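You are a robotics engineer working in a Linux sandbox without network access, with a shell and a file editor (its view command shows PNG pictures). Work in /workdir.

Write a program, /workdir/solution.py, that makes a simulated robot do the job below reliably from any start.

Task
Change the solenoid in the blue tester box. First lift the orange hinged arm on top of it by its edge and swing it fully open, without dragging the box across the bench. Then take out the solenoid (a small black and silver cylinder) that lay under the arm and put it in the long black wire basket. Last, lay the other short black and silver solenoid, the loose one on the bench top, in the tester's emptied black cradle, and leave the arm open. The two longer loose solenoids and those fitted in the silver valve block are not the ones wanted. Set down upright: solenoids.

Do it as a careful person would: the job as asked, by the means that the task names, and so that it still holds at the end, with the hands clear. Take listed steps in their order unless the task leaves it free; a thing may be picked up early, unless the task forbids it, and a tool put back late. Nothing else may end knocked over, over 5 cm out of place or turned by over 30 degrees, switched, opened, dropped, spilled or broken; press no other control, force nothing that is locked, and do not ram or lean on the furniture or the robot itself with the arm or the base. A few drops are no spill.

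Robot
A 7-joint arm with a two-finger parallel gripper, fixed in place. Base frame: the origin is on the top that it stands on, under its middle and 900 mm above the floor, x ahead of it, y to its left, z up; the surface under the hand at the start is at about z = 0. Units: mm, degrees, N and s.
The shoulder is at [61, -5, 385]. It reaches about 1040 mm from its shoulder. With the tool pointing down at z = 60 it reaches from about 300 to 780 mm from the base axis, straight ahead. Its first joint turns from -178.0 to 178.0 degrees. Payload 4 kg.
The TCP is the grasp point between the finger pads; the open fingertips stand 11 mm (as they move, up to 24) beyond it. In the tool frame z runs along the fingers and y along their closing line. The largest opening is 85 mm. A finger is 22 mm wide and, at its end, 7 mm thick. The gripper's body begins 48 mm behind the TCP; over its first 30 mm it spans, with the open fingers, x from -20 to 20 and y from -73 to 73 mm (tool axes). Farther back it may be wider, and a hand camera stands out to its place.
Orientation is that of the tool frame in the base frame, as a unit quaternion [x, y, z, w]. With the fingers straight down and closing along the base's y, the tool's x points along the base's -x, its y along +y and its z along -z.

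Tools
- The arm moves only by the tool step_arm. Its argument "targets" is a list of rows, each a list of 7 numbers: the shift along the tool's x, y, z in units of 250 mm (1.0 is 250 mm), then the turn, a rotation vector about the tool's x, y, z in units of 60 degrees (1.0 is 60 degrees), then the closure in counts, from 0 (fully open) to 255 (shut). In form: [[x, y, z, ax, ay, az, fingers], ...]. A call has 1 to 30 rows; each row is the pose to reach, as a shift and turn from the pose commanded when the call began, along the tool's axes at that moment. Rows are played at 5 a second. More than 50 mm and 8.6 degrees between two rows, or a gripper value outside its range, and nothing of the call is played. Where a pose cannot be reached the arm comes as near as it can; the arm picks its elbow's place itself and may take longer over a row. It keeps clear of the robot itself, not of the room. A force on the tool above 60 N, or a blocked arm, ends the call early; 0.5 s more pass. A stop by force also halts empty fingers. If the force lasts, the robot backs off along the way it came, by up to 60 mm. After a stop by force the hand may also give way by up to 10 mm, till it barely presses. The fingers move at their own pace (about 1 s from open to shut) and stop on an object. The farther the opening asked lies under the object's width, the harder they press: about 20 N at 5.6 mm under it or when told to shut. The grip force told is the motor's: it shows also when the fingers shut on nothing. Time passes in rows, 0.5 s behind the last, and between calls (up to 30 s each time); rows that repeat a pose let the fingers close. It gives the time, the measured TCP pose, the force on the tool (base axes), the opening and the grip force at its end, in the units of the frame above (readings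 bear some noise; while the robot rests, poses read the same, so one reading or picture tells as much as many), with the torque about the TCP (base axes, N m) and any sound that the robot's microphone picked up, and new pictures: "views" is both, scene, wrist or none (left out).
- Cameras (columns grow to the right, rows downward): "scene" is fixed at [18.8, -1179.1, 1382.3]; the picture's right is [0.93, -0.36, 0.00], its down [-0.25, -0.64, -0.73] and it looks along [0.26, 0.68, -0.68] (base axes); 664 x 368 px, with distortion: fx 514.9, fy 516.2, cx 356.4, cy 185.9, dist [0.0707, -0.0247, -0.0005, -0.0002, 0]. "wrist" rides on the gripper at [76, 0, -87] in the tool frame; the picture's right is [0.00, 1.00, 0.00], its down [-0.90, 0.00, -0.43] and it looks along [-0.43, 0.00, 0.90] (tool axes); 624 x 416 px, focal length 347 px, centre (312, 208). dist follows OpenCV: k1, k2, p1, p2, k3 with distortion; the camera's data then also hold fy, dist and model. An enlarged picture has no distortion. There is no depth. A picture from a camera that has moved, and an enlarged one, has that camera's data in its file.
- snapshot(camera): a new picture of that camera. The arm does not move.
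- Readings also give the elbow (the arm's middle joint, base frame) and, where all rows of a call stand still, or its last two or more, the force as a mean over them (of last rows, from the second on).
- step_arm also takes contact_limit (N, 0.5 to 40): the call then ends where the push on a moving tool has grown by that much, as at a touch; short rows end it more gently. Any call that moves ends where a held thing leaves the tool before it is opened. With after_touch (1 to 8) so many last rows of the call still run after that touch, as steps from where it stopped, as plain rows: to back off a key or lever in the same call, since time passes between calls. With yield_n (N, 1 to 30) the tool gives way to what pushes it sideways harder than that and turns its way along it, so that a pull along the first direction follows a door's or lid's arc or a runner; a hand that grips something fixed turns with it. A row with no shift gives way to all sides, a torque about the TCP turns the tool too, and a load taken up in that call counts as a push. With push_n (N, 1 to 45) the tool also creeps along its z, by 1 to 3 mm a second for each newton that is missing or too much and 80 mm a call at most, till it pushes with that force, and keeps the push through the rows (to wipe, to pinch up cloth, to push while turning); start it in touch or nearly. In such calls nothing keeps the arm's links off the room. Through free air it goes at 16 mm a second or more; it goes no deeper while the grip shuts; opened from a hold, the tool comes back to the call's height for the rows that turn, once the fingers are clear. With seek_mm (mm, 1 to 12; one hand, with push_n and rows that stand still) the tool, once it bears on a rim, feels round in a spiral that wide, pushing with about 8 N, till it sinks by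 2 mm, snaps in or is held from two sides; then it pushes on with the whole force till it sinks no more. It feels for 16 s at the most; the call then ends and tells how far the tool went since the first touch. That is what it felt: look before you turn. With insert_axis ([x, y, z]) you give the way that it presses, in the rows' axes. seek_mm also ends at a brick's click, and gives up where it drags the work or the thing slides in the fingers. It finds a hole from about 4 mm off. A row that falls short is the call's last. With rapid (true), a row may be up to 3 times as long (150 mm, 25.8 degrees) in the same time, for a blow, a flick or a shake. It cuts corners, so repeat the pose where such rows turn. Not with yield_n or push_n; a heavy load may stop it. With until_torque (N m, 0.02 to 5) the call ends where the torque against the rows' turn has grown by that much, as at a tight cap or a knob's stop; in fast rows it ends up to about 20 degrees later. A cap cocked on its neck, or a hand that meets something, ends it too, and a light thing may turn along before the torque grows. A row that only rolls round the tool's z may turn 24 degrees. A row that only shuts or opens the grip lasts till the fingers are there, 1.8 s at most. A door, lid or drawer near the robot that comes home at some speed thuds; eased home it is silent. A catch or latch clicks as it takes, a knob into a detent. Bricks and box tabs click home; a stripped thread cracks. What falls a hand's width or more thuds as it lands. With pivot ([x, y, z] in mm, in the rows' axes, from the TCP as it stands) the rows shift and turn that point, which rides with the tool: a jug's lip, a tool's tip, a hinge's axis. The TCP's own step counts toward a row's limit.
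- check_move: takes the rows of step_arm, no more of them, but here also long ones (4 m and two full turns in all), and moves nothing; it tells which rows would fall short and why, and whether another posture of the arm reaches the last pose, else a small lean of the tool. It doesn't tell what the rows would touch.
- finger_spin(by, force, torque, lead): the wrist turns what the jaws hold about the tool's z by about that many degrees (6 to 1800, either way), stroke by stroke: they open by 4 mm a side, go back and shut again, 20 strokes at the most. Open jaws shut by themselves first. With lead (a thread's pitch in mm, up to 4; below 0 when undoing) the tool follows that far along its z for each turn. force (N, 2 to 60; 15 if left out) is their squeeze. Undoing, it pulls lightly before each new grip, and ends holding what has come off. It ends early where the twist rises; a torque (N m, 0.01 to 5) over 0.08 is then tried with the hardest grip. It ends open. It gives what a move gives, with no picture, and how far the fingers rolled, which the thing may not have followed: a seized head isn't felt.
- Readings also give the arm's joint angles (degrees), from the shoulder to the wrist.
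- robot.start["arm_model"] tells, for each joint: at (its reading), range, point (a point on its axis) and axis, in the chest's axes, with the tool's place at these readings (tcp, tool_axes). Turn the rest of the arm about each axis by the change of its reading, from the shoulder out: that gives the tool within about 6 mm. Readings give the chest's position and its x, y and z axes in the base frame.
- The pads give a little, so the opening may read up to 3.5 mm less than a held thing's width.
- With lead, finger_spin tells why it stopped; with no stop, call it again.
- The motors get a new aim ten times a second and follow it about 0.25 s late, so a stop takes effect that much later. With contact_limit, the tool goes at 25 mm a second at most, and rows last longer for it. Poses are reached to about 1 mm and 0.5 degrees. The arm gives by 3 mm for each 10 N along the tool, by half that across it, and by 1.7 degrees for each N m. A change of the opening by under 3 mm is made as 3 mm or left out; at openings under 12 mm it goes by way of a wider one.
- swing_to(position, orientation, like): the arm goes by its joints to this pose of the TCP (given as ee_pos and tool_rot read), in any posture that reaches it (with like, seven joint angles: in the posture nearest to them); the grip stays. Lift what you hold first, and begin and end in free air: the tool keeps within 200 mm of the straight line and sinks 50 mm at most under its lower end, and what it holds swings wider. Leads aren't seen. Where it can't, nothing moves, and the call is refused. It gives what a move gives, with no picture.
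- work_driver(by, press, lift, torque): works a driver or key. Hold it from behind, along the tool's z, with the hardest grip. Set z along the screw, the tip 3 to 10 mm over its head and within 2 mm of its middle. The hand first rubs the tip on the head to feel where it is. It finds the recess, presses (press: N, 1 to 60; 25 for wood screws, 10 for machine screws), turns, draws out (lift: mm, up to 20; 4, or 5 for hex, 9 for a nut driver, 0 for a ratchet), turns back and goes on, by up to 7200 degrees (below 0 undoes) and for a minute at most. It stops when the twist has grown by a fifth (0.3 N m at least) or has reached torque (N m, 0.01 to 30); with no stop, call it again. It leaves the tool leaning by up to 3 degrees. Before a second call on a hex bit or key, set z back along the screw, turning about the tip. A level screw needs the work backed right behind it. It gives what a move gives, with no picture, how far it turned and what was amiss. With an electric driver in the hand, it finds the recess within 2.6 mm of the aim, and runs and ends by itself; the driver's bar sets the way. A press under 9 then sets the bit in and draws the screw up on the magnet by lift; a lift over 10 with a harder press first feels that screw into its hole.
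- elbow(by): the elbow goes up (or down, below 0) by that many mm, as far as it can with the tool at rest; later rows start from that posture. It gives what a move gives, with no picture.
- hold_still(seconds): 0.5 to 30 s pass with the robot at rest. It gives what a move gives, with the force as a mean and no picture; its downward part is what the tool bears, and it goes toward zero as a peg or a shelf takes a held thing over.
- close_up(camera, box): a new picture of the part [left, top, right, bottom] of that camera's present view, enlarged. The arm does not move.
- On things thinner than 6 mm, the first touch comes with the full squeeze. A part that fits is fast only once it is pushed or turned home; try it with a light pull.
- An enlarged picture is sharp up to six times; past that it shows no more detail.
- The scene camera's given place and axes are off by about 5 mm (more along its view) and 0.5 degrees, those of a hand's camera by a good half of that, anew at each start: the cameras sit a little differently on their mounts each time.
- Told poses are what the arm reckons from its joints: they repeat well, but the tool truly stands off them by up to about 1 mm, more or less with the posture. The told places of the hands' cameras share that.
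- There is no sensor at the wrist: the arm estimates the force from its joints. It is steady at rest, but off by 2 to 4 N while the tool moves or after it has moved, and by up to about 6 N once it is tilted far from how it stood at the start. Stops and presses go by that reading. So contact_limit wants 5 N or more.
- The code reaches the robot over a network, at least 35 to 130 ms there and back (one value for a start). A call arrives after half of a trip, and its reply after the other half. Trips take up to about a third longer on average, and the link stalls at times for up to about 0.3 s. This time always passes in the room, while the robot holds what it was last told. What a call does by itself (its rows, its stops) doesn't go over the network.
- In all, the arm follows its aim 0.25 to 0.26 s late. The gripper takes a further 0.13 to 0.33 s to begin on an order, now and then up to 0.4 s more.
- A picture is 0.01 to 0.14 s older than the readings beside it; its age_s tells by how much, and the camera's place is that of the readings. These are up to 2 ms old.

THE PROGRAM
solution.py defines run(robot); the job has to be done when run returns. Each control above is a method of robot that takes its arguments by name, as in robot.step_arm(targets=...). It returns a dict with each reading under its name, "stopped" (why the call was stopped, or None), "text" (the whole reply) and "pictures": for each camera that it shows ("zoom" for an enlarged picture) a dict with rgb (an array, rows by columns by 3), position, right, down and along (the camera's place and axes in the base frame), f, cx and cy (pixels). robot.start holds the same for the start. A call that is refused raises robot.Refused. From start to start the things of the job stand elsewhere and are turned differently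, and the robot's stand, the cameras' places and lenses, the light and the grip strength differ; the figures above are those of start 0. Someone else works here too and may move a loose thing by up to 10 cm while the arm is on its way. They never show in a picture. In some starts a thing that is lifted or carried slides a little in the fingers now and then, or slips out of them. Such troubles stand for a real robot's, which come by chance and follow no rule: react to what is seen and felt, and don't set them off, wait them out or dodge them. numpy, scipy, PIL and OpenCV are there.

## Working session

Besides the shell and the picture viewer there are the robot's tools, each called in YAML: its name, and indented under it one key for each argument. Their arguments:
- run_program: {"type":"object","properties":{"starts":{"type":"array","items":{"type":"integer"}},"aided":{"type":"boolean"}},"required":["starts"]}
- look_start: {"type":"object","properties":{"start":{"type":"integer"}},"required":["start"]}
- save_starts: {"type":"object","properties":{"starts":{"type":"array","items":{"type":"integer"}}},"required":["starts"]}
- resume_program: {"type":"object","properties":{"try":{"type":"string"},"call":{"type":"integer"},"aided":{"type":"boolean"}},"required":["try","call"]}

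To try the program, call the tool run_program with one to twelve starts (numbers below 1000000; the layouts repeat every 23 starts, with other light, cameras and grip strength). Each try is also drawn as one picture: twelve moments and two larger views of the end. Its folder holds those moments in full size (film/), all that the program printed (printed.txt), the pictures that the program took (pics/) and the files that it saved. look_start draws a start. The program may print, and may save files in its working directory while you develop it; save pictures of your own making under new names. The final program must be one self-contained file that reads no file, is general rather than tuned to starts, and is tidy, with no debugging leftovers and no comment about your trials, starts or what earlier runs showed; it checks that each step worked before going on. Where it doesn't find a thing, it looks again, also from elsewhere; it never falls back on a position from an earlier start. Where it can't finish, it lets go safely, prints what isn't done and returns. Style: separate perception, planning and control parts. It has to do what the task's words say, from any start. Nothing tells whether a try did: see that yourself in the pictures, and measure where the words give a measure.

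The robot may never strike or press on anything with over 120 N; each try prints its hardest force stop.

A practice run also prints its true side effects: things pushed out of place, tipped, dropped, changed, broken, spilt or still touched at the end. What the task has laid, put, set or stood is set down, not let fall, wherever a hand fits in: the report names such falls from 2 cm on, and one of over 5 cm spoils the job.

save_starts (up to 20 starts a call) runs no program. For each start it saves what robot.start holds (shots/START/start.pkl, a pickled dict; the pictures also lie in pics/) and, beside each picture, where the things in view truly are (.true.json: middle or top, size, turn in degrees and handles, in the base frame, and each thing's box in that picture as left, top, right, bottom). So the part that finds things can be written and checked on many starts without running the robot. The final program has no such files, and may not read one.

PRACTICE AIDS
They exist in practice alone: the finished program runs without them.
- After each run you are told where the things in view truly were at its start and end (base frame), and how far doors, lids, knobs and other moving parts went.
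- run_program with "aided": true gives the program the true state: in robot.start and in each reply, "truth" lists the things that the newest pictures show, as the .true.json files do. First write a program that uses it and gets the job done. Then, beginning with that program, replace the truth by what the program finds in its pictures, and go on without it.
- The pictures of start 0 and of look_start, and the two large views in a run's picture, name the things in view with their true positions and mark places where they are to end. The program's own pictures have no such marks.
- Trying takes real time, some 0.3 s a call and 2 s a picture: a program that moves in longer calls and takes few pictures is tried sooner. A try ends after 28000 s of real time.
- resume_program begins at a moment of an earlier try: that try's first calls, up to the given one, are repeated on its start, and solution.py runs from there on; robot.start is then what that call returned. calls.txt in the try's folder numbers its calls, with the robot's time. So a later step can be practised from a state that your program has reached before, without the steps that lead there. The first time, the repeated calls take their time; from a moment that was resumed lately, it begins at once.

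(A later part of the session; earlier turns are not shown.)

View /workdir/m.png

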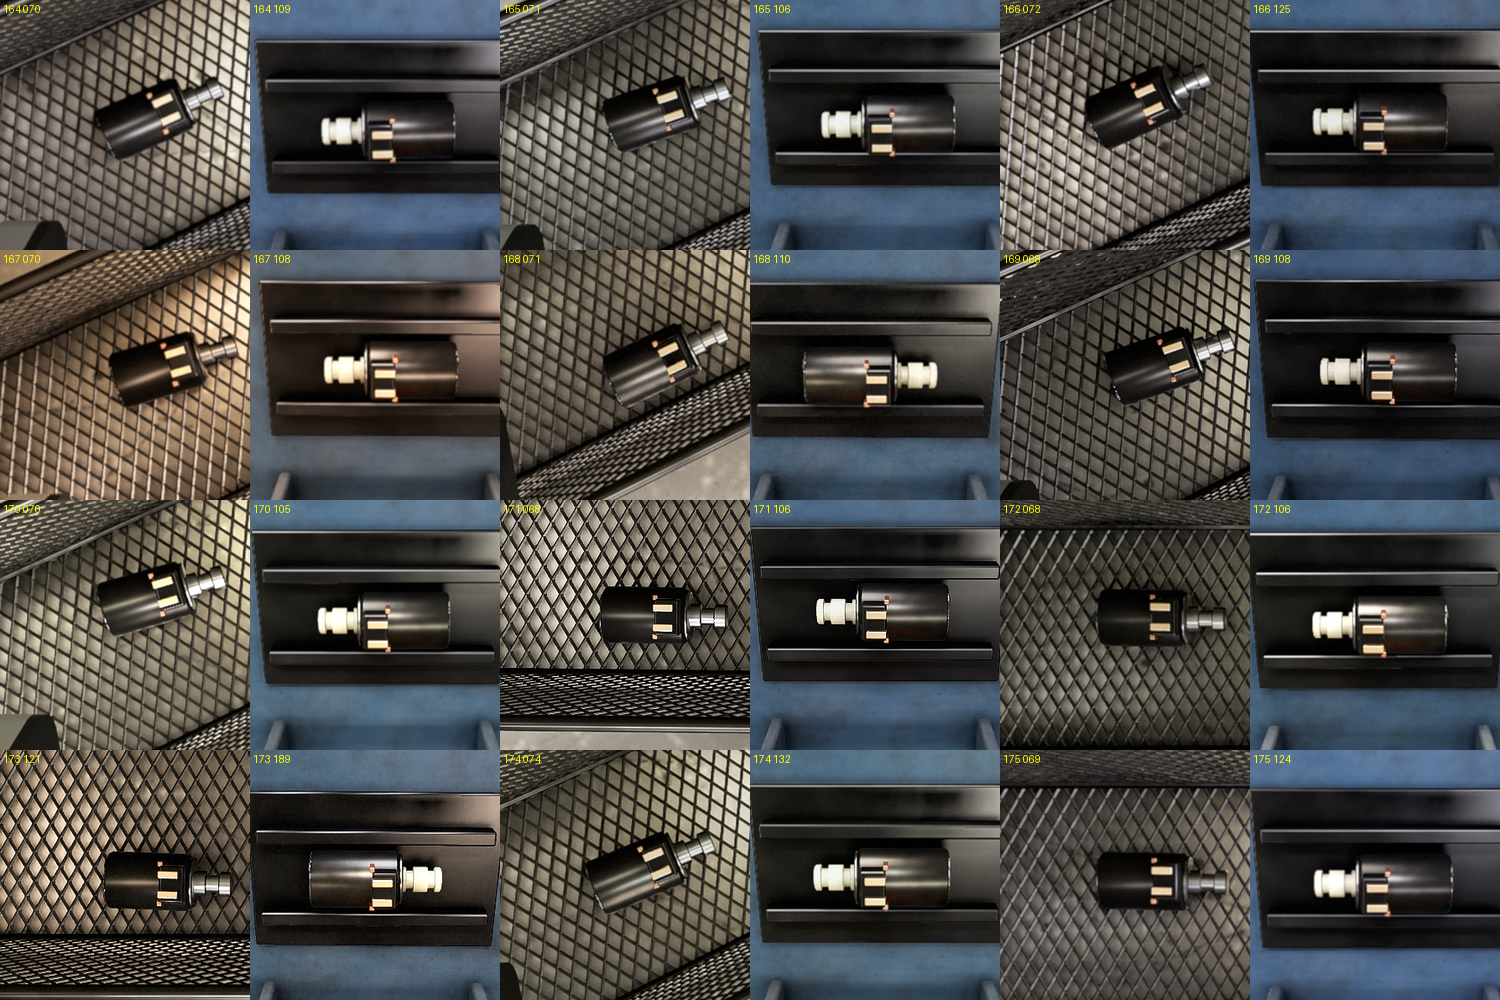

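run_program:
  starts: [176,177,178,179,180,181,182,183,184,185,186,187]

```text
start 176: the program ran to its end; ended at 604 s after 340 calls; force stops 0; side effects: none; picture: runs/042_start176/film.png
truly, at the start (base frame, mm): probe arm middle [526.0, 74.0, 115.0], turned to 0.1 degrees (shut -9.0, open 106.0); spare solenoid middle [515.0, 51.0, 94.0], turned -45.0 degrees; mesh basket top [875.0, -100.0, 5.0], turned 120.0 degrees; lock-up solenoid middle [148.0, -318.0, 16.0], turned 2.0 degrees; tester cradle top [509.0, 57.0, 79.0], turned -45.0 degrees; solenoid tester middle [509.0, 57.0, 60.0], turned -45.0 degrees; test key middle [509.0, -57.0, 35.0], slid to -0.0 (shut 0.0, open 2.0); tester on key middle [480.0, -29.0, 35.0], slid to -0.0 (shut 0.0, open 2.0); steel parts dish middle [438.0, -170.0, 21.0], turned -45.0 degrees; servo cover middle [339.0, -85.0, 6.0], turned -45.0 degrees; solenoid tester cord middle [628.0, 229.0, 38.0]
truly, at the end (base frame, mm): probe arm middle [564.0, 112.0, 152.0], turned to 106.0 degrees (shut -9.0, open 106.0); spare solenoid middle [774.0, 12.0, 19.0], turned 111.0 degrees; lock-up solenoid middle [508.0, 54.0, 95.0], turned 135.0 degrees; tester cradle top [509.0, 57.0, 79.0], turned -45.0 degrees; solenoid tester middle [509.0, 57.0, 60.0], turned -45.0 degrees; tester on key middle [480.0, -29.0, 35.0], slid to -0.0 (shut 0.0, open 2.0); test key middle [509.0, -57.0, 35.0], slid to -0.0 (shut 0.0, open 2.0); solenoid tester cord middle [628.0, 229.0, 38.0]; servo cover middle [339.0, -85.0, 6.0], turned -45.0 degrees; steel parts dish middle [438.0, -170.0, 21.0], turned -45.0 degrees; bath heat key middle [280.0, 224.0, 45.0], slid to -0.0 (shut 0.0, open 2.0); funnel middle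 [240.0, 14.0, 63.0], turned -45.0 degrees; bath lid middle [276.0, 361.0, 205.0], turned -45.0 degrees; ultrasonic bath plug middle [490.0, 490.0, 270.0], turned -45.0 degrees
truly, parts that move: probe arm turns from -9 (shut) to 106 (open) degrees: 0.1 at the start, 0.1 to 106 on the way, 106 at the end; test key slides from 0 (shut) to 2 (open) mm: -0 at the start, -0 to -0 on the way, -0 at the end; tester on key slides from 0 (shut) to 2 (open) mm: -0 at the start, -0 to -0 on the way, -0 at the end; bath heat key slides from 0 (shut) to 2 (open) mm: -0 at the start, -0 to -0 on the way, -0 at the end; bath start key slides from 0 (shut) to 2 (open) mm: -0 at the start, -0 to -0 on the way, -0 at the end; press lever turns from 0 (shut) to 126 (open) degrees: -0 at the start, -0 to -0 on the way, -0 at the end; slotted anvil turns from 0 (shut) to 360 (open) degrees: 0 at the start, 0 to 0 on the way, 0 at the end; pump hub bush slides from 0 (shut) to 15 (open) mm: 0 at the start, 0 to 0 on the way, 0 at the end
Trying again: the solenoid slipped out of the fingers.
Trying again: the solenoid slipped out of the fingers.
Not done: check the old solenoid (it went into the basket, but is not to be seen there).

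start 177: the program ran to its end; ended at 182 s after 87 calls; force stops 0; side effects: none; picture: runs/042_start177/film.png
truly, at the start (base frame, mm): probe arm middle [456.0, 144.0, 115.0], turned to 0.1 degrees (shut -9.0, open 106.0); spare solenoid middle [444.0, 121.0, 94.0], turned -45.0 degrees; lock-up solenoid middle [269.0, -396.0, 16.0], turned -16.0 degrees; tester cradle top [438.0, 127.0, 79.0], turned -45.0 degrees; solenoid tester middle [438.0, 127.0, 60.0], turned -45.0 degrees; test key middle [438.0, 14.0, 35.0], slid to -0.0 (shut 0.0, open 2.0); tester on key middle [410.0, 42.0, 35.0], slid to -0.0 (shut 0.0, open 2.0); steel parts dish middle [368.0, -99.0, 21.0], turned -45.0 degrees; servo cover middle [269.0, -14.0, 6.0], turned -45.0 degrees; valve body bolt middle [637.0, -229.0, 4.0], turned 175.0 degrees
truly, at the end (base frame, mm): probe arm middle [494.0, 183.0, 152.0], turned to 106.0 degrees (shut -9.0, open 106.0); spare solenoid middle [859.0, 30.0, 19.0], turned -50.0 degrees; lock-up solenoid middle [439.0, 127.0, 95.0], turned -45.0 degrees; tester cradle top [438.0, 127.0, 79.0], turned -45.0 degrees; solenoid tester middle [438.0, 127.0, 60.0], turned -45.0 degrees; tester on key middle [410.0, 42.0, 35.0], slid to -0.0 (shut 0.0, open 2.0); test key middle [438.0, 14.0, 35.0], slid to -0.0 (shut 0.0, open 2.0); solenoid tester plug middle [617.0, 363.0, 200.0], turned -45.0 degrees; solenoid tester cord middle [558.0, 299.0, 38.0]; servo cover middle [269.0, -14.0, 6.0], turned -45.0 degrees; steel parts dish middle [368.0, -99.0, 21.0], turned -45.0 degrees; bath heat key middle [209.0, 294.0, 45.0], slid to -0.0 (shut 0.0, open 2.0); funnel middle [170.0, 85.0, 63.0], turned -45.0 degrees; bath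 lid middle [205.0, 431.0, 205.0], turned -45.0 degrees
truly, parts that move: probe arm turns from -9 (shut) to 106 (open) degrees: 0.1 at the start, 0.1 to 106 on the way, 106 at the end; test key slides from 0 (shut) to 2 (open) mm: -0 at the start, -0 to -0 on the way, -0 at the end; tester on key slides from 0 (shut) to 2 (open) mm: -0 at the start, -0 to -0 on the way, -0 at the end; pliers handle turns from 0 (shut) to 24 (open) degrees: -0 at the start, -0 to -0 on the way, -0 at the end; bath heat key slides from 0 (shut) to 2 (open) mm: -0 at the start, -0 to -0 on the way, -0 at the end
Done: the old solenoid is in the basket, the new one in the cradle, and the orange arm is open.

start 178: the program ran to its end; ended at 223 s after 105 calls; force stops 0; side effects: none; picture: runs/042_start178/film.png
truly, at the start (base frame, mm): probe arm middle [526.0, 74.0, 115.0], turned to 0.1 degrees (shut -9.0, open 106.0); spare solenoid middle [515.0, 51.0, 94.0], turned -45.0 degrees; mesh basket top [969.0, -99.0, 5.0], turned -46.0 degrees; lock-up solenoid middle [327.0, -241.0, 16.0], turned -25.0 degrees; tester cradle top [509.0, 57.0, 79.0], turned -45.0 degrees; solenoid tester middle [509.0, 57.0, 60.0], turned -45.0 degrees; bath lid middle [276.0, 361.0, 205.0], turned -45.0 degrees; solenoid tester plug middle [688.0, 292.0, 200.0], turned -45.0 degrees; tester on key middle [480.0, -29.0, 35.0], slid to -0.0 (shut 0.0, open 2.0); ultrasonic bath plug middle [490.0, 490.0, 270.0], turned -45.0 degrees; test key middle [509.0, -57.0, 35.0], slid to -0.0 (shut 0.0, open 2.0); bath heat key middle [280.0, 224.0, 45.0], slid to -0.0 (shut 0.0, open 2.0)
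truly, at the end (base frame, mm): probe arm middle [564.0, 112.0, 152.0], turned to 106.0 degrees (shut -9.0, open 106.0); spare solenoid middle [891.0, -1.0, 15.0], turned -78.0 degrees; mesh basket top [968.0, -98.0, 5.0], turned -46.0 degrees; lock-up solenoid middle [510.0, 57.0, 94.0], turned 135.0 degrees; tester cradle top [509.0, 57.0, 79.0], turned -45.0 degrees; solenoid tester middle [509.0, 57.0, 60.0], turned -45.0 degrees; tester on key middle [480.0, -29.0, 35.0], slid to -0.0 (shut 0.0, open 2.0); test key middle [509.0, -57.0, 35.0], slid to -0.0 (shut 0.0, open 2.0); solenoid tester plug middle [688.0, 292.0, 200.0], turned -45.0 degrees; solenoid tester cord middle [629.0, 228.0, 38.0]; servo cover middle [339.0, -85.0, 6.0], turned -45.0 degrees; steel parts dish middle [438.0, -170.0, 21.0], turned -45.0 degrees; bath heat key middle [280.0, 224.0, 45.0], slid to -0.0 (shut 0.0, open 2.0); funnel middle [240.0, 14.0, 63.0], turned -45.0 degrees; bath lid middle [276.0, 361.0, 205.0], turned -45.0 degrees; bath start key middle [252.0, 252.0, 45.0], slid to -0.0 (shut 0.0, open 2.0)
truly, parts that move: probe arm turns from -9 (shut) to 106 (open) degrees: 0.1 at the start, 0.1 to 106 on the way, 106 at the end; tester on key slides from 0 (shut) to 2 (open) mm: -0 at the start, -0 to -0 on the way, -0 at the end; test key slides from 0 (shut) to 2 (open) mm: -0 at the start, -0 to -0 on the way, -0 at the end; bath heat key slides from 0 (shut) to 2 (open) mm: -0 at the start, -0 to -0 on the way, -0 at the end; bath start key slides from 0 (shut) to 2 (open) mm: -0 at the start, -0 to -0 on the way, -0 at the end
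Trying again: the solenoid slipped out of the fingers.
Trying again: the solenoid slipped out of the fingers.
Not done: turn the old solenoid upright (it lies in the basket where the hand cannot take it).

start 179: the program ran to its end; ended at 235 s after 119 calls; force stops 0; side effects: none; picture: runs/042_start179/film.png
truly, at the start (base frame, mm): probe arm middle [562.0, 39.0, 115.0], turned to 0.1 degrees (shut -9.0, open 106.0); spare solenoid middle [550.0, 15.0, 94.0], turned -45.0 degrees; lock-up solenoid middle [298.0, -355.0, 16.0], turned -119.0 degrees; tester cradle top [544.0, 21.0, 79.0], turned -45.0 degrees; solenoid tester middle [544.0, 21.0, 60.0], turned -45.0 degrees; bath lid middle [311.0, 325.0, 205.0], turned -45.0 degrees; ultrasonic bath plug middle [525.0, 455.0, 270.0], turned -45.0 degrees; solenoid tester plug middle [723.0, 257.0, 200.0], turned -45.0 degrees; ultrasonic bath middle [311.0, 325.0, 93.0], turned -45.0 degrees; bath start key middle [287.0, 217.0, 45.0], slid to -0.0 (shut 0.0, open 2.0); ultrasonic bath cord middle [482.0, 439.0, 68.0]; lid middle [240.0, 594.0, 216.0], turned -45.0 degrees
truly, at the end (base frame, mm): probe arm middle [600.0, 77.0, 152.0], turned to 106.0 degrees (shut -9.0, open 106.0); spare solenoid middle [900.0, -95.0, 19.0], turned -41.0 degrees; lock-up solenoid middle [543.0, 23.0, 95.0], turned -45.0 degrees; tester cradle top [544.0, 21.0, 79.0], turned -45.0 degrees; solenoid tester middle [544.0, 21.0, 60.0], turned -45.0 degrees; tester on key middle [516.0, -64.0, 35.0], slid to -0.0 (shut 0.0, open 2.0); test key middle [544.0, -92.0, 35.0], slid to -0.0 (shut 0.0, open 2.0); solenoid tester plug middle [723.0, 257.0, 200.0], turned -45.0 degrees; solenoid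 tester cord middle [664.0, 193.0, 38.0]; servo cover middle [375.0, -120.0, 6.0], turned -45.0 degrees; steel parts dish middle [474.0, -205.0, 21.0], turned -45.0 degrees; bath heat key middle [315.0, 188.0, 45.0], slid to -0.0 (shut 0.0, open 2.0); funnel middle [276.0, -21.0, 63.0], turned -45.0 degrees; bath lid middle [311.0, 325.0, 205.0], turned -45.0 degrees; bath start key middle [287.0, 217.0, 45.0], slid to -0.0 (shut 0.0, open 2.0); ultrasonic bath plug middle [525.0, 455.0, 270.0], turned -45.0 degrees
truly, parts that move: probe arm turns from -9 (shut) to 106 (open) degrees: 0.1 at the start, 0.1 to 106 on the way, 106 at the end; bath start key slides from 0 (shut) to 2 (open) mm: -0 at the start, -0 to -0 on the way, -0 at the end; tester on key slides from 0 (shut) to 2 (open) mm: -0 at the start, -0 to -0 on the way, -0 at the end; test key slides from 0 (shut) to 2 (open) mm: -0 at the start, -0 to -0 on the way, -0 at the end; pliers handle turns from 0 (shut) to 24 (open) degrees: -0 at the start, -0 to -0 on the way, -0 at the end; bath heat key slides from 0 (shut) to 2 (open) mm: -0 at the start, -0 to -0 on the way, -0 at the end
Trying again: the new solenoid is no longer where it was.
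Done: the old solenoid is in the basket, the new one in the cradle, and the orange arm is open.

start 180: the program ran to its end; ended at 298 s after 146 calls; force stops 0; side effects: none; picture: runs/042_start180/film.png
truly, at the start (base frame, mm): probe arm middle [562.0, 109.0, 115.0], turned to 0.1 degrees (shut -9.0, open 106.0); spare solenoid middle [550.0, 86.0, 94.0], turned -45.0 degrees; mesh basket top [871.0, -94.0, 5.0], turned -83.0 degrees; lock-up solenoid middle [433.0, -320.0, 16.0], turned 41.0 degrees; tester cradle top [544.0, 92.0, 79.0], turned -45.0 degrees; solenoid tester middle [544.0, 92.0, 60.0], turned -45.0 degrees; steel parts dish middle [474.0, -134.0, 21.0], turned -45.0 degrees; test key middle [544.0, -22.0, 35.0], slid to -0.0 (shut 0.0, open 2.0); tester on key middle [516.0, 7.0, 35.0], slid to -0.0 (shut 0.0, open 2.0); servo cover middle [375.0, -49.0, 6.0], turned -45.0 degrees; funnel middle [276.0, 50.0, 63.0], turned -45.0 degrees
truly, at the end (base frame, mm): probe arm middle [600.0, 147.0, 152.0], turned to 106.0 degrees (shut -9.0, open 106.0); spare solenoid middle [880.0, -45.0, 19.0], turned -78.0 degrees; mesh basket top [871.0, -94.0, 5.0], turned -83.0 degrees; lock-up solenoid middle [546.0, 93.0, 95.0], turned -45.0 degrees; tester cradle top [544.0, 92.0, 79.0], turned -45.0 degrees; solenoid tester middle [544.0, 92.0, 60.0], turned -45.0 degrees; tester on key middle [516.0, 7.0, 35.0], slid to -0.0 (shut 0.0, open 2.0); test key middle [544.0, -22.0, 35.0], slid to -0.0 (shut 0.0, open 2.0); solenoid tester plug middle [723.0, 328.0, 200.0], turned -45.0 degrees; solenoid tester cord middle [664.0, 264.0, 38.0]; servo cover middle [375.0, -49.0, 6.0], turned -45.0 degrees; steel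 parts dish middle [474.0, -134.0, 21.0], turned -45.0 degrees; bath heat key middle [315.0, 259.0, 45.0], slid to -0.0 (shut 0.0, open 2.0); funnel middle [276.0, 50.0, 63.0], turned -45.0 degrees; bath lid middle [311.0, 396.0, 205.0], turned -45.0 degrees; mesh basket middle [871.0, -94.0, 72.0], turned -83.0 degrees
truly, parts that move: probe arm turns from -9 (shut) to 106 (open) degrees: 0.1 at the start, 0.1 to 106 on the way, 106 at the end; test key slides from 0 (shut) to 2 (open) mm: -0 at the start, -0 to -0 on the way, -0 at the end; tester on key slides from 0 (shut) to 2 (open) mm: -0 at the start, -0 to -0 on the way, -0 at the end; pliers handle turns from 0 (shut) to 24 (open) degrees: -0 at the start, -0 to -0 on the way, -0 at the end; bath heat key slides from 0 (shut) to 2 (open) mm: -0 at the start, -0 to -0 on the way, -0 at the end
Trying again: the solenoid slipped out of the fingers.
Trying again: the solenoid slipped out of the fingers.
Done: the old solenoid is in the basket, the new one in the cradle, and the orange arm is open.

start 181: the program ran to its end; ended at 219 s after 106 calls; force stops 0; side effects: none; picture: runs/042_start181/film.png
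truly, at the start (base frame, mm): probe arm middle [526.0, 74.0, 115.0], turned to 0.1 degrees (shut -9.0, open 106.0); spare solenoid middle [515.0, 51.0, 94.0], turned -45.0 degrees; mesh basket top [819.0, -159.0, 5.0], turned 122.0 degrees; lock-up solenoid middle [480.0, -381.0, 16.0], turned -89.0 degrees; tester cradle top [509.0, 57.0, 79.0], turned -45.0 degrees; solenoid tester middle [509.0, 57.0, 60.0], turned -45.0 degrees; tester on key middle [480.0, -29.0, 35.0], slid to -0.0 (shut 0.0, open 2.0); test key middle [509.0, -57.0, 35.0], slid to -0.0 (shut 0.0, open 2.0); steel parts dish middle [438.0, -170.0, 21.0], turned -45.0 degrees; servo cover middle [339.0, -85.0, 6.0], turned -45.0 degrees; funnel middle [240.0, 14.0, 63.0], turned -45.0 degrees
truly, at the end (base frame, mm): probe arm middle [564.0, 112.0, 152.0], turned to 106.0 degrees (shut -9.0, open 106.0); spare solenoid middle [762.0, -116.0, 19.0], turned -57.0 degrees; lock-up solenoid middle [511.0, 56.0, 95.0], turned -46.0 degrees; tester cradle top [509.0, 57.0, 79.0], turned -45.0 degrees; solenoid tester middle [509.0, 57.0, 60.0], turned -45.0 degrees; tester on key middle [480.0, -29.0, 35.0], slid to -0.0 (shut 0.0, open 2.0); test key middle [509.0, -57.0, 35.0], slid to -0.0 (shut 0.0, open 2.0); solenoid tester plug middle [688.0, 292.0, 200.0], turned -45.0 degrees; solenoid tester cord middle [628.0, 229.0, 38.0]; servo cover middle [339.0, -85.0, 6.0], turned -45.0 degrees; steel parts dish middle [438.0, -170.0, 21.0], turned -45.0 degrees; bath heat key middle [280.0, 224.0, 45.0], slid to -0.0 (shut 0.0, open 2.0); funnel middle [240.0, 14.0, 63.0], turned -45.0 degrees; bath lid middle [276.0, 361.0, 205.0], turned -45.0 degrees; bath start key middle [252.0, 252.0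, 45.0], slid to -0.0 (shut 0.0, open 2.0); ultrasonic bath plug middle [490.0, 490.0, 270.0], turned -45.0 degrees
truly, parts that move: probe arm turns from -9 (shut) to 106 (open) degrees: 0.1 at the start, 0.1 to 106 on the way, 106 at the end; tester on key slides from 0 (shut) to 2 (open) mm: -0 at the start, -0 to -0 on the way, -0 at the end; test key slides from 0 (shut) to 2 (open) mm: -0 at the start, -0 to -0 on the way, -0 at the end; bath heat key slides from 0 (shut) to 2 (open) mm: -0 at the start, -0 to -0 on the way, -0 at the end; bath start key slides from 0 (shut) to 2 (open) mm: -0 at the start, -0 to -0 on the way, -0 at the end; pliers handle turns from 0 (shut) to 24 (open) degrees: -0 at the start, -0 to -0 on the way, -0 at the end
Trying again: the new solenoid is no longer where it was.
Done: the old solenoid is in the basket, the new one in the cradle, and the orange arm is open.

start 182: the program ran to its end; ended at 232 s after 112 calls; force stops 0; side effects: none; picture: runs/042_start182/film.png
truly, at the start (base frame, mm): probe arm middle [562.0, 39.0, 115.0], turned to 0.1 degrees (shut -9.0, open 106.0); spare solenoid middle [550.0, 15.0, 94.0], turned -45.0 degrees; lock-up solenoid middle [376.0, -497.0, 16.0], turned -130.0 degrees; tester cradle top [544.0, 21.0, 79.0], turned -45.0 degrees; solenoid tester middle [544.0, 21.0, 60.0], turned -45.0 degrees; bath lid middle [311.0, 325.0, 205.0], turned -45.0 degrees; solenoid tester plug middle [723.0, 257.0, 200.0], turned -45.0 degrees
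truly, at the end (base frame, mm): probe arm middle [600.0, 77.0, 152.0], turned to 106.0 degrees (shut -9.0, open 106.0); spare solenoid middle [803.0, -5.0, 20.0], turned -45.0 degrees; lock-up solenoid middle [544.0, 22.0, 95.0], turned -45.0 degrees; tester cradle top [544.0, 21.0, 79.0], turned -45.0 degrees; solenoid tester middle [544.0, 21.0, 60.0], turned -45.0 degrees; tester on key middle [516.0, -64.0, 35.0], slid to -0.0 (shut 0.0, open 2.0); test key middle [544.0, -92.0, 35.0], slid to -0.0 (shut 0.0, open 2.0); solenoid tester plug middle [723.0, 257.0, 200.0], turned -45.0 degrees; solenoid tester cord middle [664.0, 193.0, 38.0]; servo cover middle [375.0, -120.0, 6.0], turned -45.0 degrees; steel parts dish middle [474.0, -205.0, 21.0], turned -45.0 degrees; bath heat key middle [315.0, 188.0, 45.0], slid to -0.0 (shut 0.0, open 2.0); funnel middle [276.0, -21.0, 63.0], turned -45.0 degrees; bath lid middle [311.0, 325.0, 205.0], turned -45.0 degrees; mesh basket middle [870.0, -45.0, 72.0], turned 137.0 degrees; ultrasonic bath plug middle [525.0, 455.0, 270.0], turned -45.0 degrees
truly, parts that move: probe arm turns from -9 (shut) to 106 (open) degrees: 0.1 at the start, 0.1 to 106 on the way, 106 at the end; tester on key slides from 0 (shut) to 2 (open) mm: -0 at the start, -0 to -0 on the way, -0 at the end; test key slides from 0 (shut) to 2 (open) mm: -0 at the start, -0 to -0 on the way, -0 at the end; pliers handle turns from 0 (shut) to 24 (open) degrees: -0 at the start, -0 to -0 on the way, -0 at the end; bath heat key slides from 0 (shut) to 2 (open) mm: -0 at the start, -0 to -0 on the way, -0 at the end
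Trying again: the basket or the hold looks different each time.
Done: the old solenoid is in the basket, the new one in the cradle, and the orange arm is open.

start 183: the program ran to its end; ended at 550 s after 315 calls; force stops 0; side effects: none; picture: runs/042_start183/film.png
truly, at the start (base frame, mm): probe arm middle [370.0, 474.0, 115.0], turned to 0.1 degrees (shut -9.0, open 106.0); spare solenoid middle [378.0, 450.0, 94.0], turned 0.0 degrees; mesh basket top [779.0, 474.0, 5.0], turned -171.0 degrees; lock-up solenoid middle [367.0, 100.0, 16.0], turned -127.0 degrees; tester cradle top [370.0, 450.0, 79.0], turned 0.0 degrees; solenoid tester middle [370.0, 450.0, 60.0], turned 0.0 degrees; bath lid middle [-10.0, 500.0, 205.0], turned 0.0 degrees; ultrasonic bath plug middle [50.0, 743.0, 270.0], turned 0.0 degrees; ultrasonic bath middle [-10.0, 500.0, 93.0], turned 0.0 degrees; solenoid tester plug middle [330.0, 743.0, 200.0], turned 0.0 degrees; funnel middle [210.0, 230.0, 63.0], turned 0.0 degrees
truly, at the end (base frame, mm): probe arm middle [370.0, 528.0, 152.0], turned to 106.0 degrees (shut -9.0, open 106.0); spare solenoid middle [646.0, 440.0, 15.0], turned -3.0 degrees; mesh basket top [779.0, 474.0, 5.0], turned -171.0 degrees; lock-up solenoid middle [369.0, 450.0, 95.0], turned 0.0 degrees; tester cradle top [370.0, 450.0, 79.0], turned 0.0 degrees; solenoid tester middle [370.0, 450.0, 60.0], turned 0.0 degrees; tester on key middle [410.0, 369.0, 35.0], slid to -0.0 (shut 0.0, open 2.0); test key middle [450.0, 369.0, 35.0], slid to -0.0 (shut 0.0, open 2.0); solenoid tester plug middle [330.0, 743.0, 200.0], turned 0.0 degrees; solenoid tester cord middle [333.0, 656.0, 38.0]; servo cover middle [350.0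, 230.0, 6.0], turned 0.0 degrees; steel parts dish middle [480.0, 240.0, 21.0], turned 0.0 degrees; bath heat key middle [90.0, 406.0, 45.0], slid to -0.0 (shut 0.0, open 2.0); funnel middle [210.0, 230.0, 63.0], turned 0.0 degrees; bath lid middle [-10.0, 500.0, 205.0], turned 0.0 degrees; ultrasonic bath plug middle [50.0, 743.0, 270.0], turned 0.0 degrees
truly, parts that move: probe arm turns from -9 (shut) to 106 (open) degrees: 0.1 at the start, 0.1 to 106 on the way, 106 at the end; tester on key slides from 0 (shut) to 2 (open) mm: -0 at the start, -0 to -0 on the way, -0 at the end; test key slides from 0 (shut) to 2 (open) mm: -0 at the start, -0 to -0 on the way, -0 at the end; bath start key slides from 0 (shut) to 2 (open) mm: -0 at the start, -0 to -0 on the way, -0 at the end; pliers handle turns from 0 (shut) to 24 (open) degrees: -0 at the start, -0 to -0 on the way, -0 at the end; press lever turns from 0 (shut) to 126 (open) degrees: -0 at the start, -0 to -0 on the way, -0 at the end; press ram slides from 0 (shut) to 45 (open) mm: -0 at the start, -0 to -0 on the way, -0 at the end; slotted anvil turns from 0 (shut) to 360 (open) degrees: 0 at the start, 0 to 0 on the way, 0 at the end
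Trying again: the solenoid slipped out of the fingers.
Trying again: the solenoid slipped out of the fingers.
Not done: turn the old solenoid upright (it lies in the basket where the hand cannot take it).

start 184: the program ran to its end; ended at 250 s after 120 calls; force stops 0; side effects: none; picture: runs/042_start184/film.png
truly, at the start (base frame, mm): probe arm middle [456.0, 215.0, 115.0], turned to 0.1 degrees (shut -9.0, open 106.0); spare solenoid middle [444.0, 192.0, 94.0], turned -45.0 degrees; lock-up solenoid middle [335.0, -179.0, 16.0], turned -96.0 degrees; tester cradle top [438.0, 198.0, 79.0], turned -45.0 degrees; solenoid tester middle [438.0, 198.0, 60.0], turned -45.0 degrees; bath lid middle [205.0, 502.0, 205.0], turned -45.0 degrees; ultrasonic bath plug middle [419.0, 632.0, 270.0], turned -45.0 degrees; solenoid tester plug middle [617.0, 434.0, 200.0], turned -45.0 degrees; ultrasonic bath middle [205.0, 502.0, 93.0], turned -45.0 degrees; funnel middle [170.0, 156.0, 63.0], turned -45.0 degrees; ultrasonic bath cord middle [376.0, 615.0, 68.0]; solenoid tester cord middle [558.0, 370.0, 38.0]
truly, at the end (base frame, mm): probe arm middle [494.0, 253.0, 152.0], turned to 106.0 degrees (shut -9.0, open 106.0); spare solenoid middle [756.0, -43.0, 16.0], turned 22.0 degrees; mesh basket top [802.0, -21.0, 5.0], turned 174.0 degrees; lock-up solenoid middle [439.0, 197.0, 95.0], turned 136.0 degrees; tester cradle top [438.0, 198.0, 79.0], turned -45.0 degrees; solenoid tester middle [438.0, 198.0, 60.0], turned -45.0 degrees; tester on key middle [410.0, 113.0, 35.0], slid to -0.0 (shut 0.0, open 2.0); test key middle [438.0, 84.0, 35.0], slid to -0.0 (shut 0.0, open 2.0); solenoid tester plug middle [617.0, 434.0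, 200.0], turned -45.0 degrees; solenoid tester cord middle [558.0, 370.0, 38.0]; servo cover middle [269.0, 57.0, 6.0], turned -45.0 degrees; steel parts dish middle [368.0, -28.0, 21.0], turned -45.0 degrees; bath heat key middle [209.0, 365.0, 45.0], slid to -0.0 (shut 0.0, open 2.0); funnel middle [170.0, 156.0, 63.0], turned -45.0 degrees; bath lid middle [205.0, 502.0, 205.0], turned -45.0 degrees; ultrasonic bath plug middle [419.0, 632.0, 270.0], turned -45.0 degrees
truly, parts that move: probe arm turns from -9 (shut) to 106 (open) degrees: 0.1 at the start, 0.1 to 106 on the way, 106 at the end; tester on key slides from 0 (shut) to 2 (open) mm: -0 at the start, -0 to -0 on the way, -0 at the end; test key slides from 0 (shut) to 2 (open) mm: -0 at the start, -0 to -0 on the way, -0 at the end; pliers handle turns from 0 (shut) to 24 (open) degrees: -0 at the start, -0 to -0 on the way, -0 at the end; bath heat key slides from 0 (shut) to 2 (open) mm: -0 at the start, -0 to -0 on the way, -0 at the end
Trying again: the solenoid slipped out of the fingers.
Trying again: the fingers closed to 25 mm instead of 35.
Trying again: the fingers closed to 25 mm instead of 35.
Not done: turn the old solenoid upright (it lies in the basket where the hand cannot take it).

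start 185: the program ran to its end; ended at 215 s after 105 calls; force stops 0; side effects: none; picture: runs/042_start185/film.png
truly, at the start (base frame, mm): probe arm middle [526.0, 74.0, 115.0], turned to 0.1 degrees (shut -9.0, open 106.0); spare solenoid middle [515.0, 51.0, 94.0], turned -45.0 degrees; mesh basket top [868.0, -75.0, 5.0], turned -57.0 degrees; lock-up solenoid middle [219.0, -417.0, 16.0], turned -57.0 degrees; tester cradle top [509.0, 57.0, 79.0], turned -45.0 degrees; solenoid tester middle [509.0, 57.0, 60.0], turned -45.0 degrees; tester on key middle [480.0, -29.0, 35.0], slid to -0.0 (shut 0.0, open 2.0); solenoid tester plug middle [688.0, 292.0, 200.0], turned -45.0 degrees; test key middle [509.0, -57.0, 35.0], slid to -0.0 (shut 0.0, open 2.0); solenoid tester cord middle [628.0, 229.0, 38.0]; bath lid middle [276.0, 361.0, 205.0], turned -45.0 degrees; servo cover middle [339.0, -85.0, 6.0], turned -45.0 degrees; steel parts dish middle [438.0, -170.0, 21.0], turned -45.0 degrees; funnel middle [240.0, 14.0, 63.0], turned -45.0 degrees
truly, at the end (base frame, mm): probe arm middle [564.0, 112.0, 152.0], turned to 106.0 degrees (shut -9.0, open 106.0); spare solenoid middle [831.0, -26.0, 19.0], turned -57.0 degrees; mesh basket top [868.0, -75.0, 5.0], turned -57.0 degrees; lock-up solenoid middle [510.0, 56.0, 95.0], turned -45.0 degrees; tester cradle top [509.0, 57.0, 79.0], turned -45.0 degrees; solenoid tester middle [509.0, 57.0, 60.0], turned -45.0 degrees; tester on key middle [480.0, -29.0, 35.0], slid to -0.0 (shut 0.0, open 2.0); test key middle [509.0, -57.0, 35.0], slid to -0.0 (shut 0.0, open 2.0); solenoid tester plug middle [688.0, 292.0, 200.0], turned -45.0 degrees; solenoid tester cord middle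 [628.0, 229.0, 38.0]; servo cover middle [339.0, -85.0, 6.0], turned -45.0 degrees; steel parts dish middle [438.0, -170.0, 21.0], turned -45.0 degrees; bath heat key middle [280.0, 224.0, 45.0], slid to -0.0 (shut 0.0, open 2.0); funnel middle [240.0, 14.0, 63.0], turned -45.0 degrees; bath lid middle [276.0, 361.0, 205.0], turned -45.0 degrees; bath start key middle [252.0, 252.0, 45.0], slid to -0.0 (shut 0.0, open 2.0)
truly, parts that move: probe arm turns from -9 (shut) to 106 (open) degrees: 0.1 at the start, 0.1 to 106 on the way, 106 at the end; tester on key slides from 0 (shut) to 2 (open) mm: -0 at the start, -0 to -0 on the way, -0 at the end; test key slides from 0 (shut) to 2 (open) mm: -0 at the start, -0 to -0 on the way, -0 at the end; bath heat key slides from 0 (shut) to 2 (open) mm: -0 at the start, -0 to -0 on the way, -0 at the end; bath start key slides from 0 (shut) to 2 (open) mm: -0 at the start, -0 to -0 on the way, -0 at the end; pliers handle turns from 0 (shut) to 24 (open) degrees: -0 at the start, -0 to -0 on the way, -0 at the end
Trying again: the new solenoid is no longer where it was.
Done: the old solenoid is in the basket, the new one in the cradle, and the orange arm is open.

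start 186: the program ran to its end; ended at 255 s after 134 calls; force stops 0; side effects: none; picture: runs/042_start186/film.png
truly, at the start (base frame, mm): probe arm middle [526.0, 74.0, 115.0], turned to 0.1 degrees (shut -9.0, open 106.0); spare solenoid middle [515.0, 51.0, 94.0], turned -45.0 degrees; mesh basket top [920.0, -75.0, 5.0], turned -38.0 degrees; lock-up solenoid middle [302.0, -225.0, 16.0], turned 80.0 degrees; tester cradle top [509.0, 57.0, 79.0], turned -45.0 degrees; solenoid tester middle [509.0, 57.0, 60.0], turned -45.0 degrees
truly, at the end (base frame, mm): probe arm middle [564.0, 112.0, 152.0], turned to 106.0 degrees (shut -9.0, open 106.0); spare solenoid middle [874.0, -27.0, 19.0], turned -42.0 degrees; mesh basket top [920.0, -75.0, 5.0], turned -38.0 degrees; lock-up solenoid middle [511.0, 56.0, 95.0], turned -45.0 degrees; tester cradle top [509.0, 57.0, 79.0], turned -45.0 degrees; solenoid tester middle [509.0, 57.0, 60.0], turned -45.0 degrees; tester on key middle [480.0, -29.0, 35.0], slid to -0.0 (shut 0.0, open 2.0); test key middle [509.0, -57.0, 35.0], slid to -0.0 (shut 0.0, open 2.0); solenoid tester plug middle [688.0, 292.0, 200.0], turned -45.0 degrees; solenoid tester cord middle [628.0, 229.0, 38.0]; servo cover middle [339.0, -85.0, 6.0], turned -45.0 degrees; steel parts dish middle [438.0, -170.0, 21.0], turned -45.0 degrees; bath heat key middle [280.0, 224.0, 45.0], slid to -0.0 (shut 0.0, open 2.0); funnel middle [240.0, 14.0, 63.0], turned -45.0 degrees; bath lid middle [276.0, 361.0, 205.0], turned -45.0 degrees; bath start key middle [252.0, 252.0, 45.0], slid to -0.0 (shut 0.0, open 2.0)
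truly, parts that move: probe arm turns from -9 (shut) to 106 (open) degrees: 0.1 at the start, 0.1 to 106 on the way, 106 at the end; tester on key slides from 0 (shut) to 2 (open) mm: -0 at the start, -0 to -0 on the way, -0 at the end; test key slides from 0 (shut) to 2 (open) mm: -0 at the start, -0 to -0 on the way, -0 at the end; bath heat key slides from 0 (shut) to 2 (open) mm: -0 at the start, -0 to -0 on the way, -0 at the end; bath start key slides from 0 (shut) to 2 (open) mm: -0 at the start, -0 to -0 on the way, -0 at the end
Trying again: the new solenoid is no longer where it was.
Done: the old solenoid is in the basket, the new one in the cradle, and the orange arm is open.

start 187: the program ran to its end; ended at 180 s after 89 calls; force stops 0; side effects: none; picture: runs/042_start187/film.png
truly, at the start (base frame, mm): probe arm middle [562.0, 109.0, 115.0], turned to 0.1 degrees (shut -9.0, open 106.0); spare solenoid middle [550.0, 86.0, 94.0], turned -45.0 degrees; mesh basket top [952.0, -55.0, 5.0], turned 149.0 degrees; lock-up solenoid middle [218.0, -317.0, 16.0], turned -9.0 degrees; tester cradle top [544.0, 92.0, 79.0], turned -45.0 degrees; solenoid tester middle [544.0, 92.0, 60.0], turned -45.0 degrees; test key middle [544.0, -22.0, 35.0], slid to -0.0 (shut 0.0, open 2.0); tester on key middle [516.0, 7.0, 35.0], slid to -0.0 (shut 0.0, open 2.0); steel parts dish middle [474.0, -134.0, 21.0], turned -45.0 degrees; servo cover middle [375.0, -49.0, 6.0], turned -45.0 degrees
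truly, at the end (base frame, mm): probe arm middle [600.0, 147.0, 152.0], turned to 106.0 degrees (shut -9.0, open 106.0); spare solenoid middle [893.0, -12.0, 19.0], turned -37.0 degrees; mesh basket top [952.0, -55.0, 5.0], turned 149.0 degrees; lock-up solenoid middle [544.0, 93.0, 95.0], turned -45.0 degrees; tester cradle top [544.0, 92.0, 79.0], turned -45.0 degrees; solenoid tester middle [544.0, 92.0, 60.0], turned -45.0 degrees; tester on key middle [516.0, 7.0, 35.0], slid to -0.0 (shut 0.0, open 2.0); test key middle [544.0, -22.0, 35.0], slid to -0.0 (shut 0.0, open 2.0); solenoid tester plug middle [723.0, 327.0, 200.0], turned -45.0 degrees; solenoid tester cord middle [664.0, 264.0, 38.0]; servo cover middle [375.0, -49.0, 6.0], turned -45.0 degrees; steel parts dish middle [474.0, -134.0, 21.0], turned -45.0 degrees; bath heat key middle [316.0, 259.0, 45.0], slid to -0.0 (shut 0.0, open 2.0); funnel middle [276.0, 49.0, 63.0], turned -45.0 degrees; bath lid middle [311.0, 396.0, 205.0], turned -45.0 degrees; ultrasonic bath plug middle [525.0, 525.0, 270.0], turned -45.0 degrees
truly, parts that move: probe arm turns from -9 (shut) to 106 (open) degrees: 0.1 at the start, 0.1 to 106 on the way, 106 at the end; test key slides from 0 (shut) to 2 (open) mm: -0 at the start, -0 to -0 on the way, -0 at the end; tester on key slides from 0 (shut) to 2 (open) mm: -0 at the start, -0 to -0 on the way, -0 at the end; bath heat key slides from 0 (shut) to 2 (open) mm: -0 at the start, -0 to -0 on the way, -0 at the end
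Done: the old solenoid is in the basket, the new one in the cradle, and the orange arm is open.
```

```bash
cd /workdir/runs; cat ../dev/t52.py | head -60; head -c 1500 042_start178/calls.txt; echo; grep -n -i "left the tool" 042_start*/calls.txt | cut -c1-300
```

```text
import glob,re,numpy as np,sys
for d in sorted(glob.glob('/workdir/runs/0*')):
    run=d.split('/')[-1]
    if int(run[:3])<int(sys.argv[1]) or run[:3] in('014','020','021','024','025','026'): continue
    try: lines=open(d+'/debug.txt').read().splitlines()
    except Exception: continue
    T=None; kind='?'; out=[]; pend=None
    for l in lines:
        p=l.replace('[',' ').replace(']',' ').split()
        if p[:1]==['tester']: T=list(map(float,p[1:4]))
        if p[:1]==['fit'] and len(p)>2: kind=p[2]
        def loc(x,y):
            a=np.radians(T[2]); dx,dy=x-T[0],y-T[1]; return int(dx*np.cos(a)+dy*np.sin(a)),int(-dx*np.sin(a)+dy*np.cos(a))
        if l.startswith('stop') and 'left' in l:
            x,y,z=map(float,re.findall(r'\[([^\]]*)\]',l)[0].split()); out.append(f'{kind}@{loc(x,y)} z{z:.0f}'); pend=True
        if pend and p[:1]==['joint']:
            x,y,z,yaw,pi,ro=map(float,p[1:7]); out[-1]+=f' ->{loc(x,y)} z{z:.0f} p{pi:.0f} r{ro:.0f}'; pend=None
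    if out: print(run[:3],run[9:],' ; '.join(out),'|',open(d+'/printed.txt').read().splitlines()[-1][:8])
1 0.1 s snapshot
2 7.8 s swing_to
3 7.8 s snapshot
4 11.0 s step_arm
5 11.1 s close_up
6 14.3 s step_arm
7 14.3 s close_up
8 17.5 s step_arm
9 17.6 s close_up
10 20.8 s step_arm
11 21.8 s step_arm
12 21.8 s snapshot
13 24.3 s step_arm
14 28.4 s step_arm
15 29.4 s step_arm
16 29.4 s snapshot
17 30.7 s step_arm
18 33.1 s step_arm
19 37.8 s step_arm
20 40.4 s step_arm
21 41.8 s step_arm
22 43.9 s step_arm
23 47.5 s step_arm
24 47.5 s snapshot
25 47.9 s snapshot
26 53.1 s step_arm
27 54.5 s step_arm
28 54.5 s snapshot
29 55.8 s step_arm
30 60.5 s step_arm
31 61.9 s step_arm
32 62.0 s close_up
33 67.3 s step_arm
34 68.7 s step_arm
35 69.7 s step_arm
36 69.7 s close_up
37 71.0 s step_arm
38 74.0 s step_arm
39 76.7 s step_arm
40 78.7 s step_arm
41 83.4 s step_arm
42 86.8 s step_arm
43 88.0 s step_arm
44 90.5 s step_arm
45 95.3 s step_arm
46 96.6 s step_arm
47 96.7 s close_up
48 98.1 s snapshot
49 98.2 s close_up
50 99.8 s close_up
51 101.0 s close_up
52 102.5 s close_up
53 103.9 s snapshot
54 104.1 s close_up
55 105.8 s close_up
56 110.3 s step_arm
57 110.3 s snapshot
58 110.6 s close_up
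59 117.2 s step_arm
60 117.2 s close_up
61 121.7 s step_arm
62 125.6 s step_arm
63 130.4 s step_arm
64 134.5 s step_arm
65 134.6 s close_up
66 135.9 s step_arm
67 138.8 s step_arm
68 141.6 s step_arm
69 143.5 s step_arm
70 146.1 s step_arm
71 148.2 s step_arm
72 152.2 s step_arm
73 152.2 s close_up
74 158.3 s step_arm
75 158.3 s close_up
76 163.2 s step_arm
77 165.1 s step_arm
78 166.1 s step_arm
79
```

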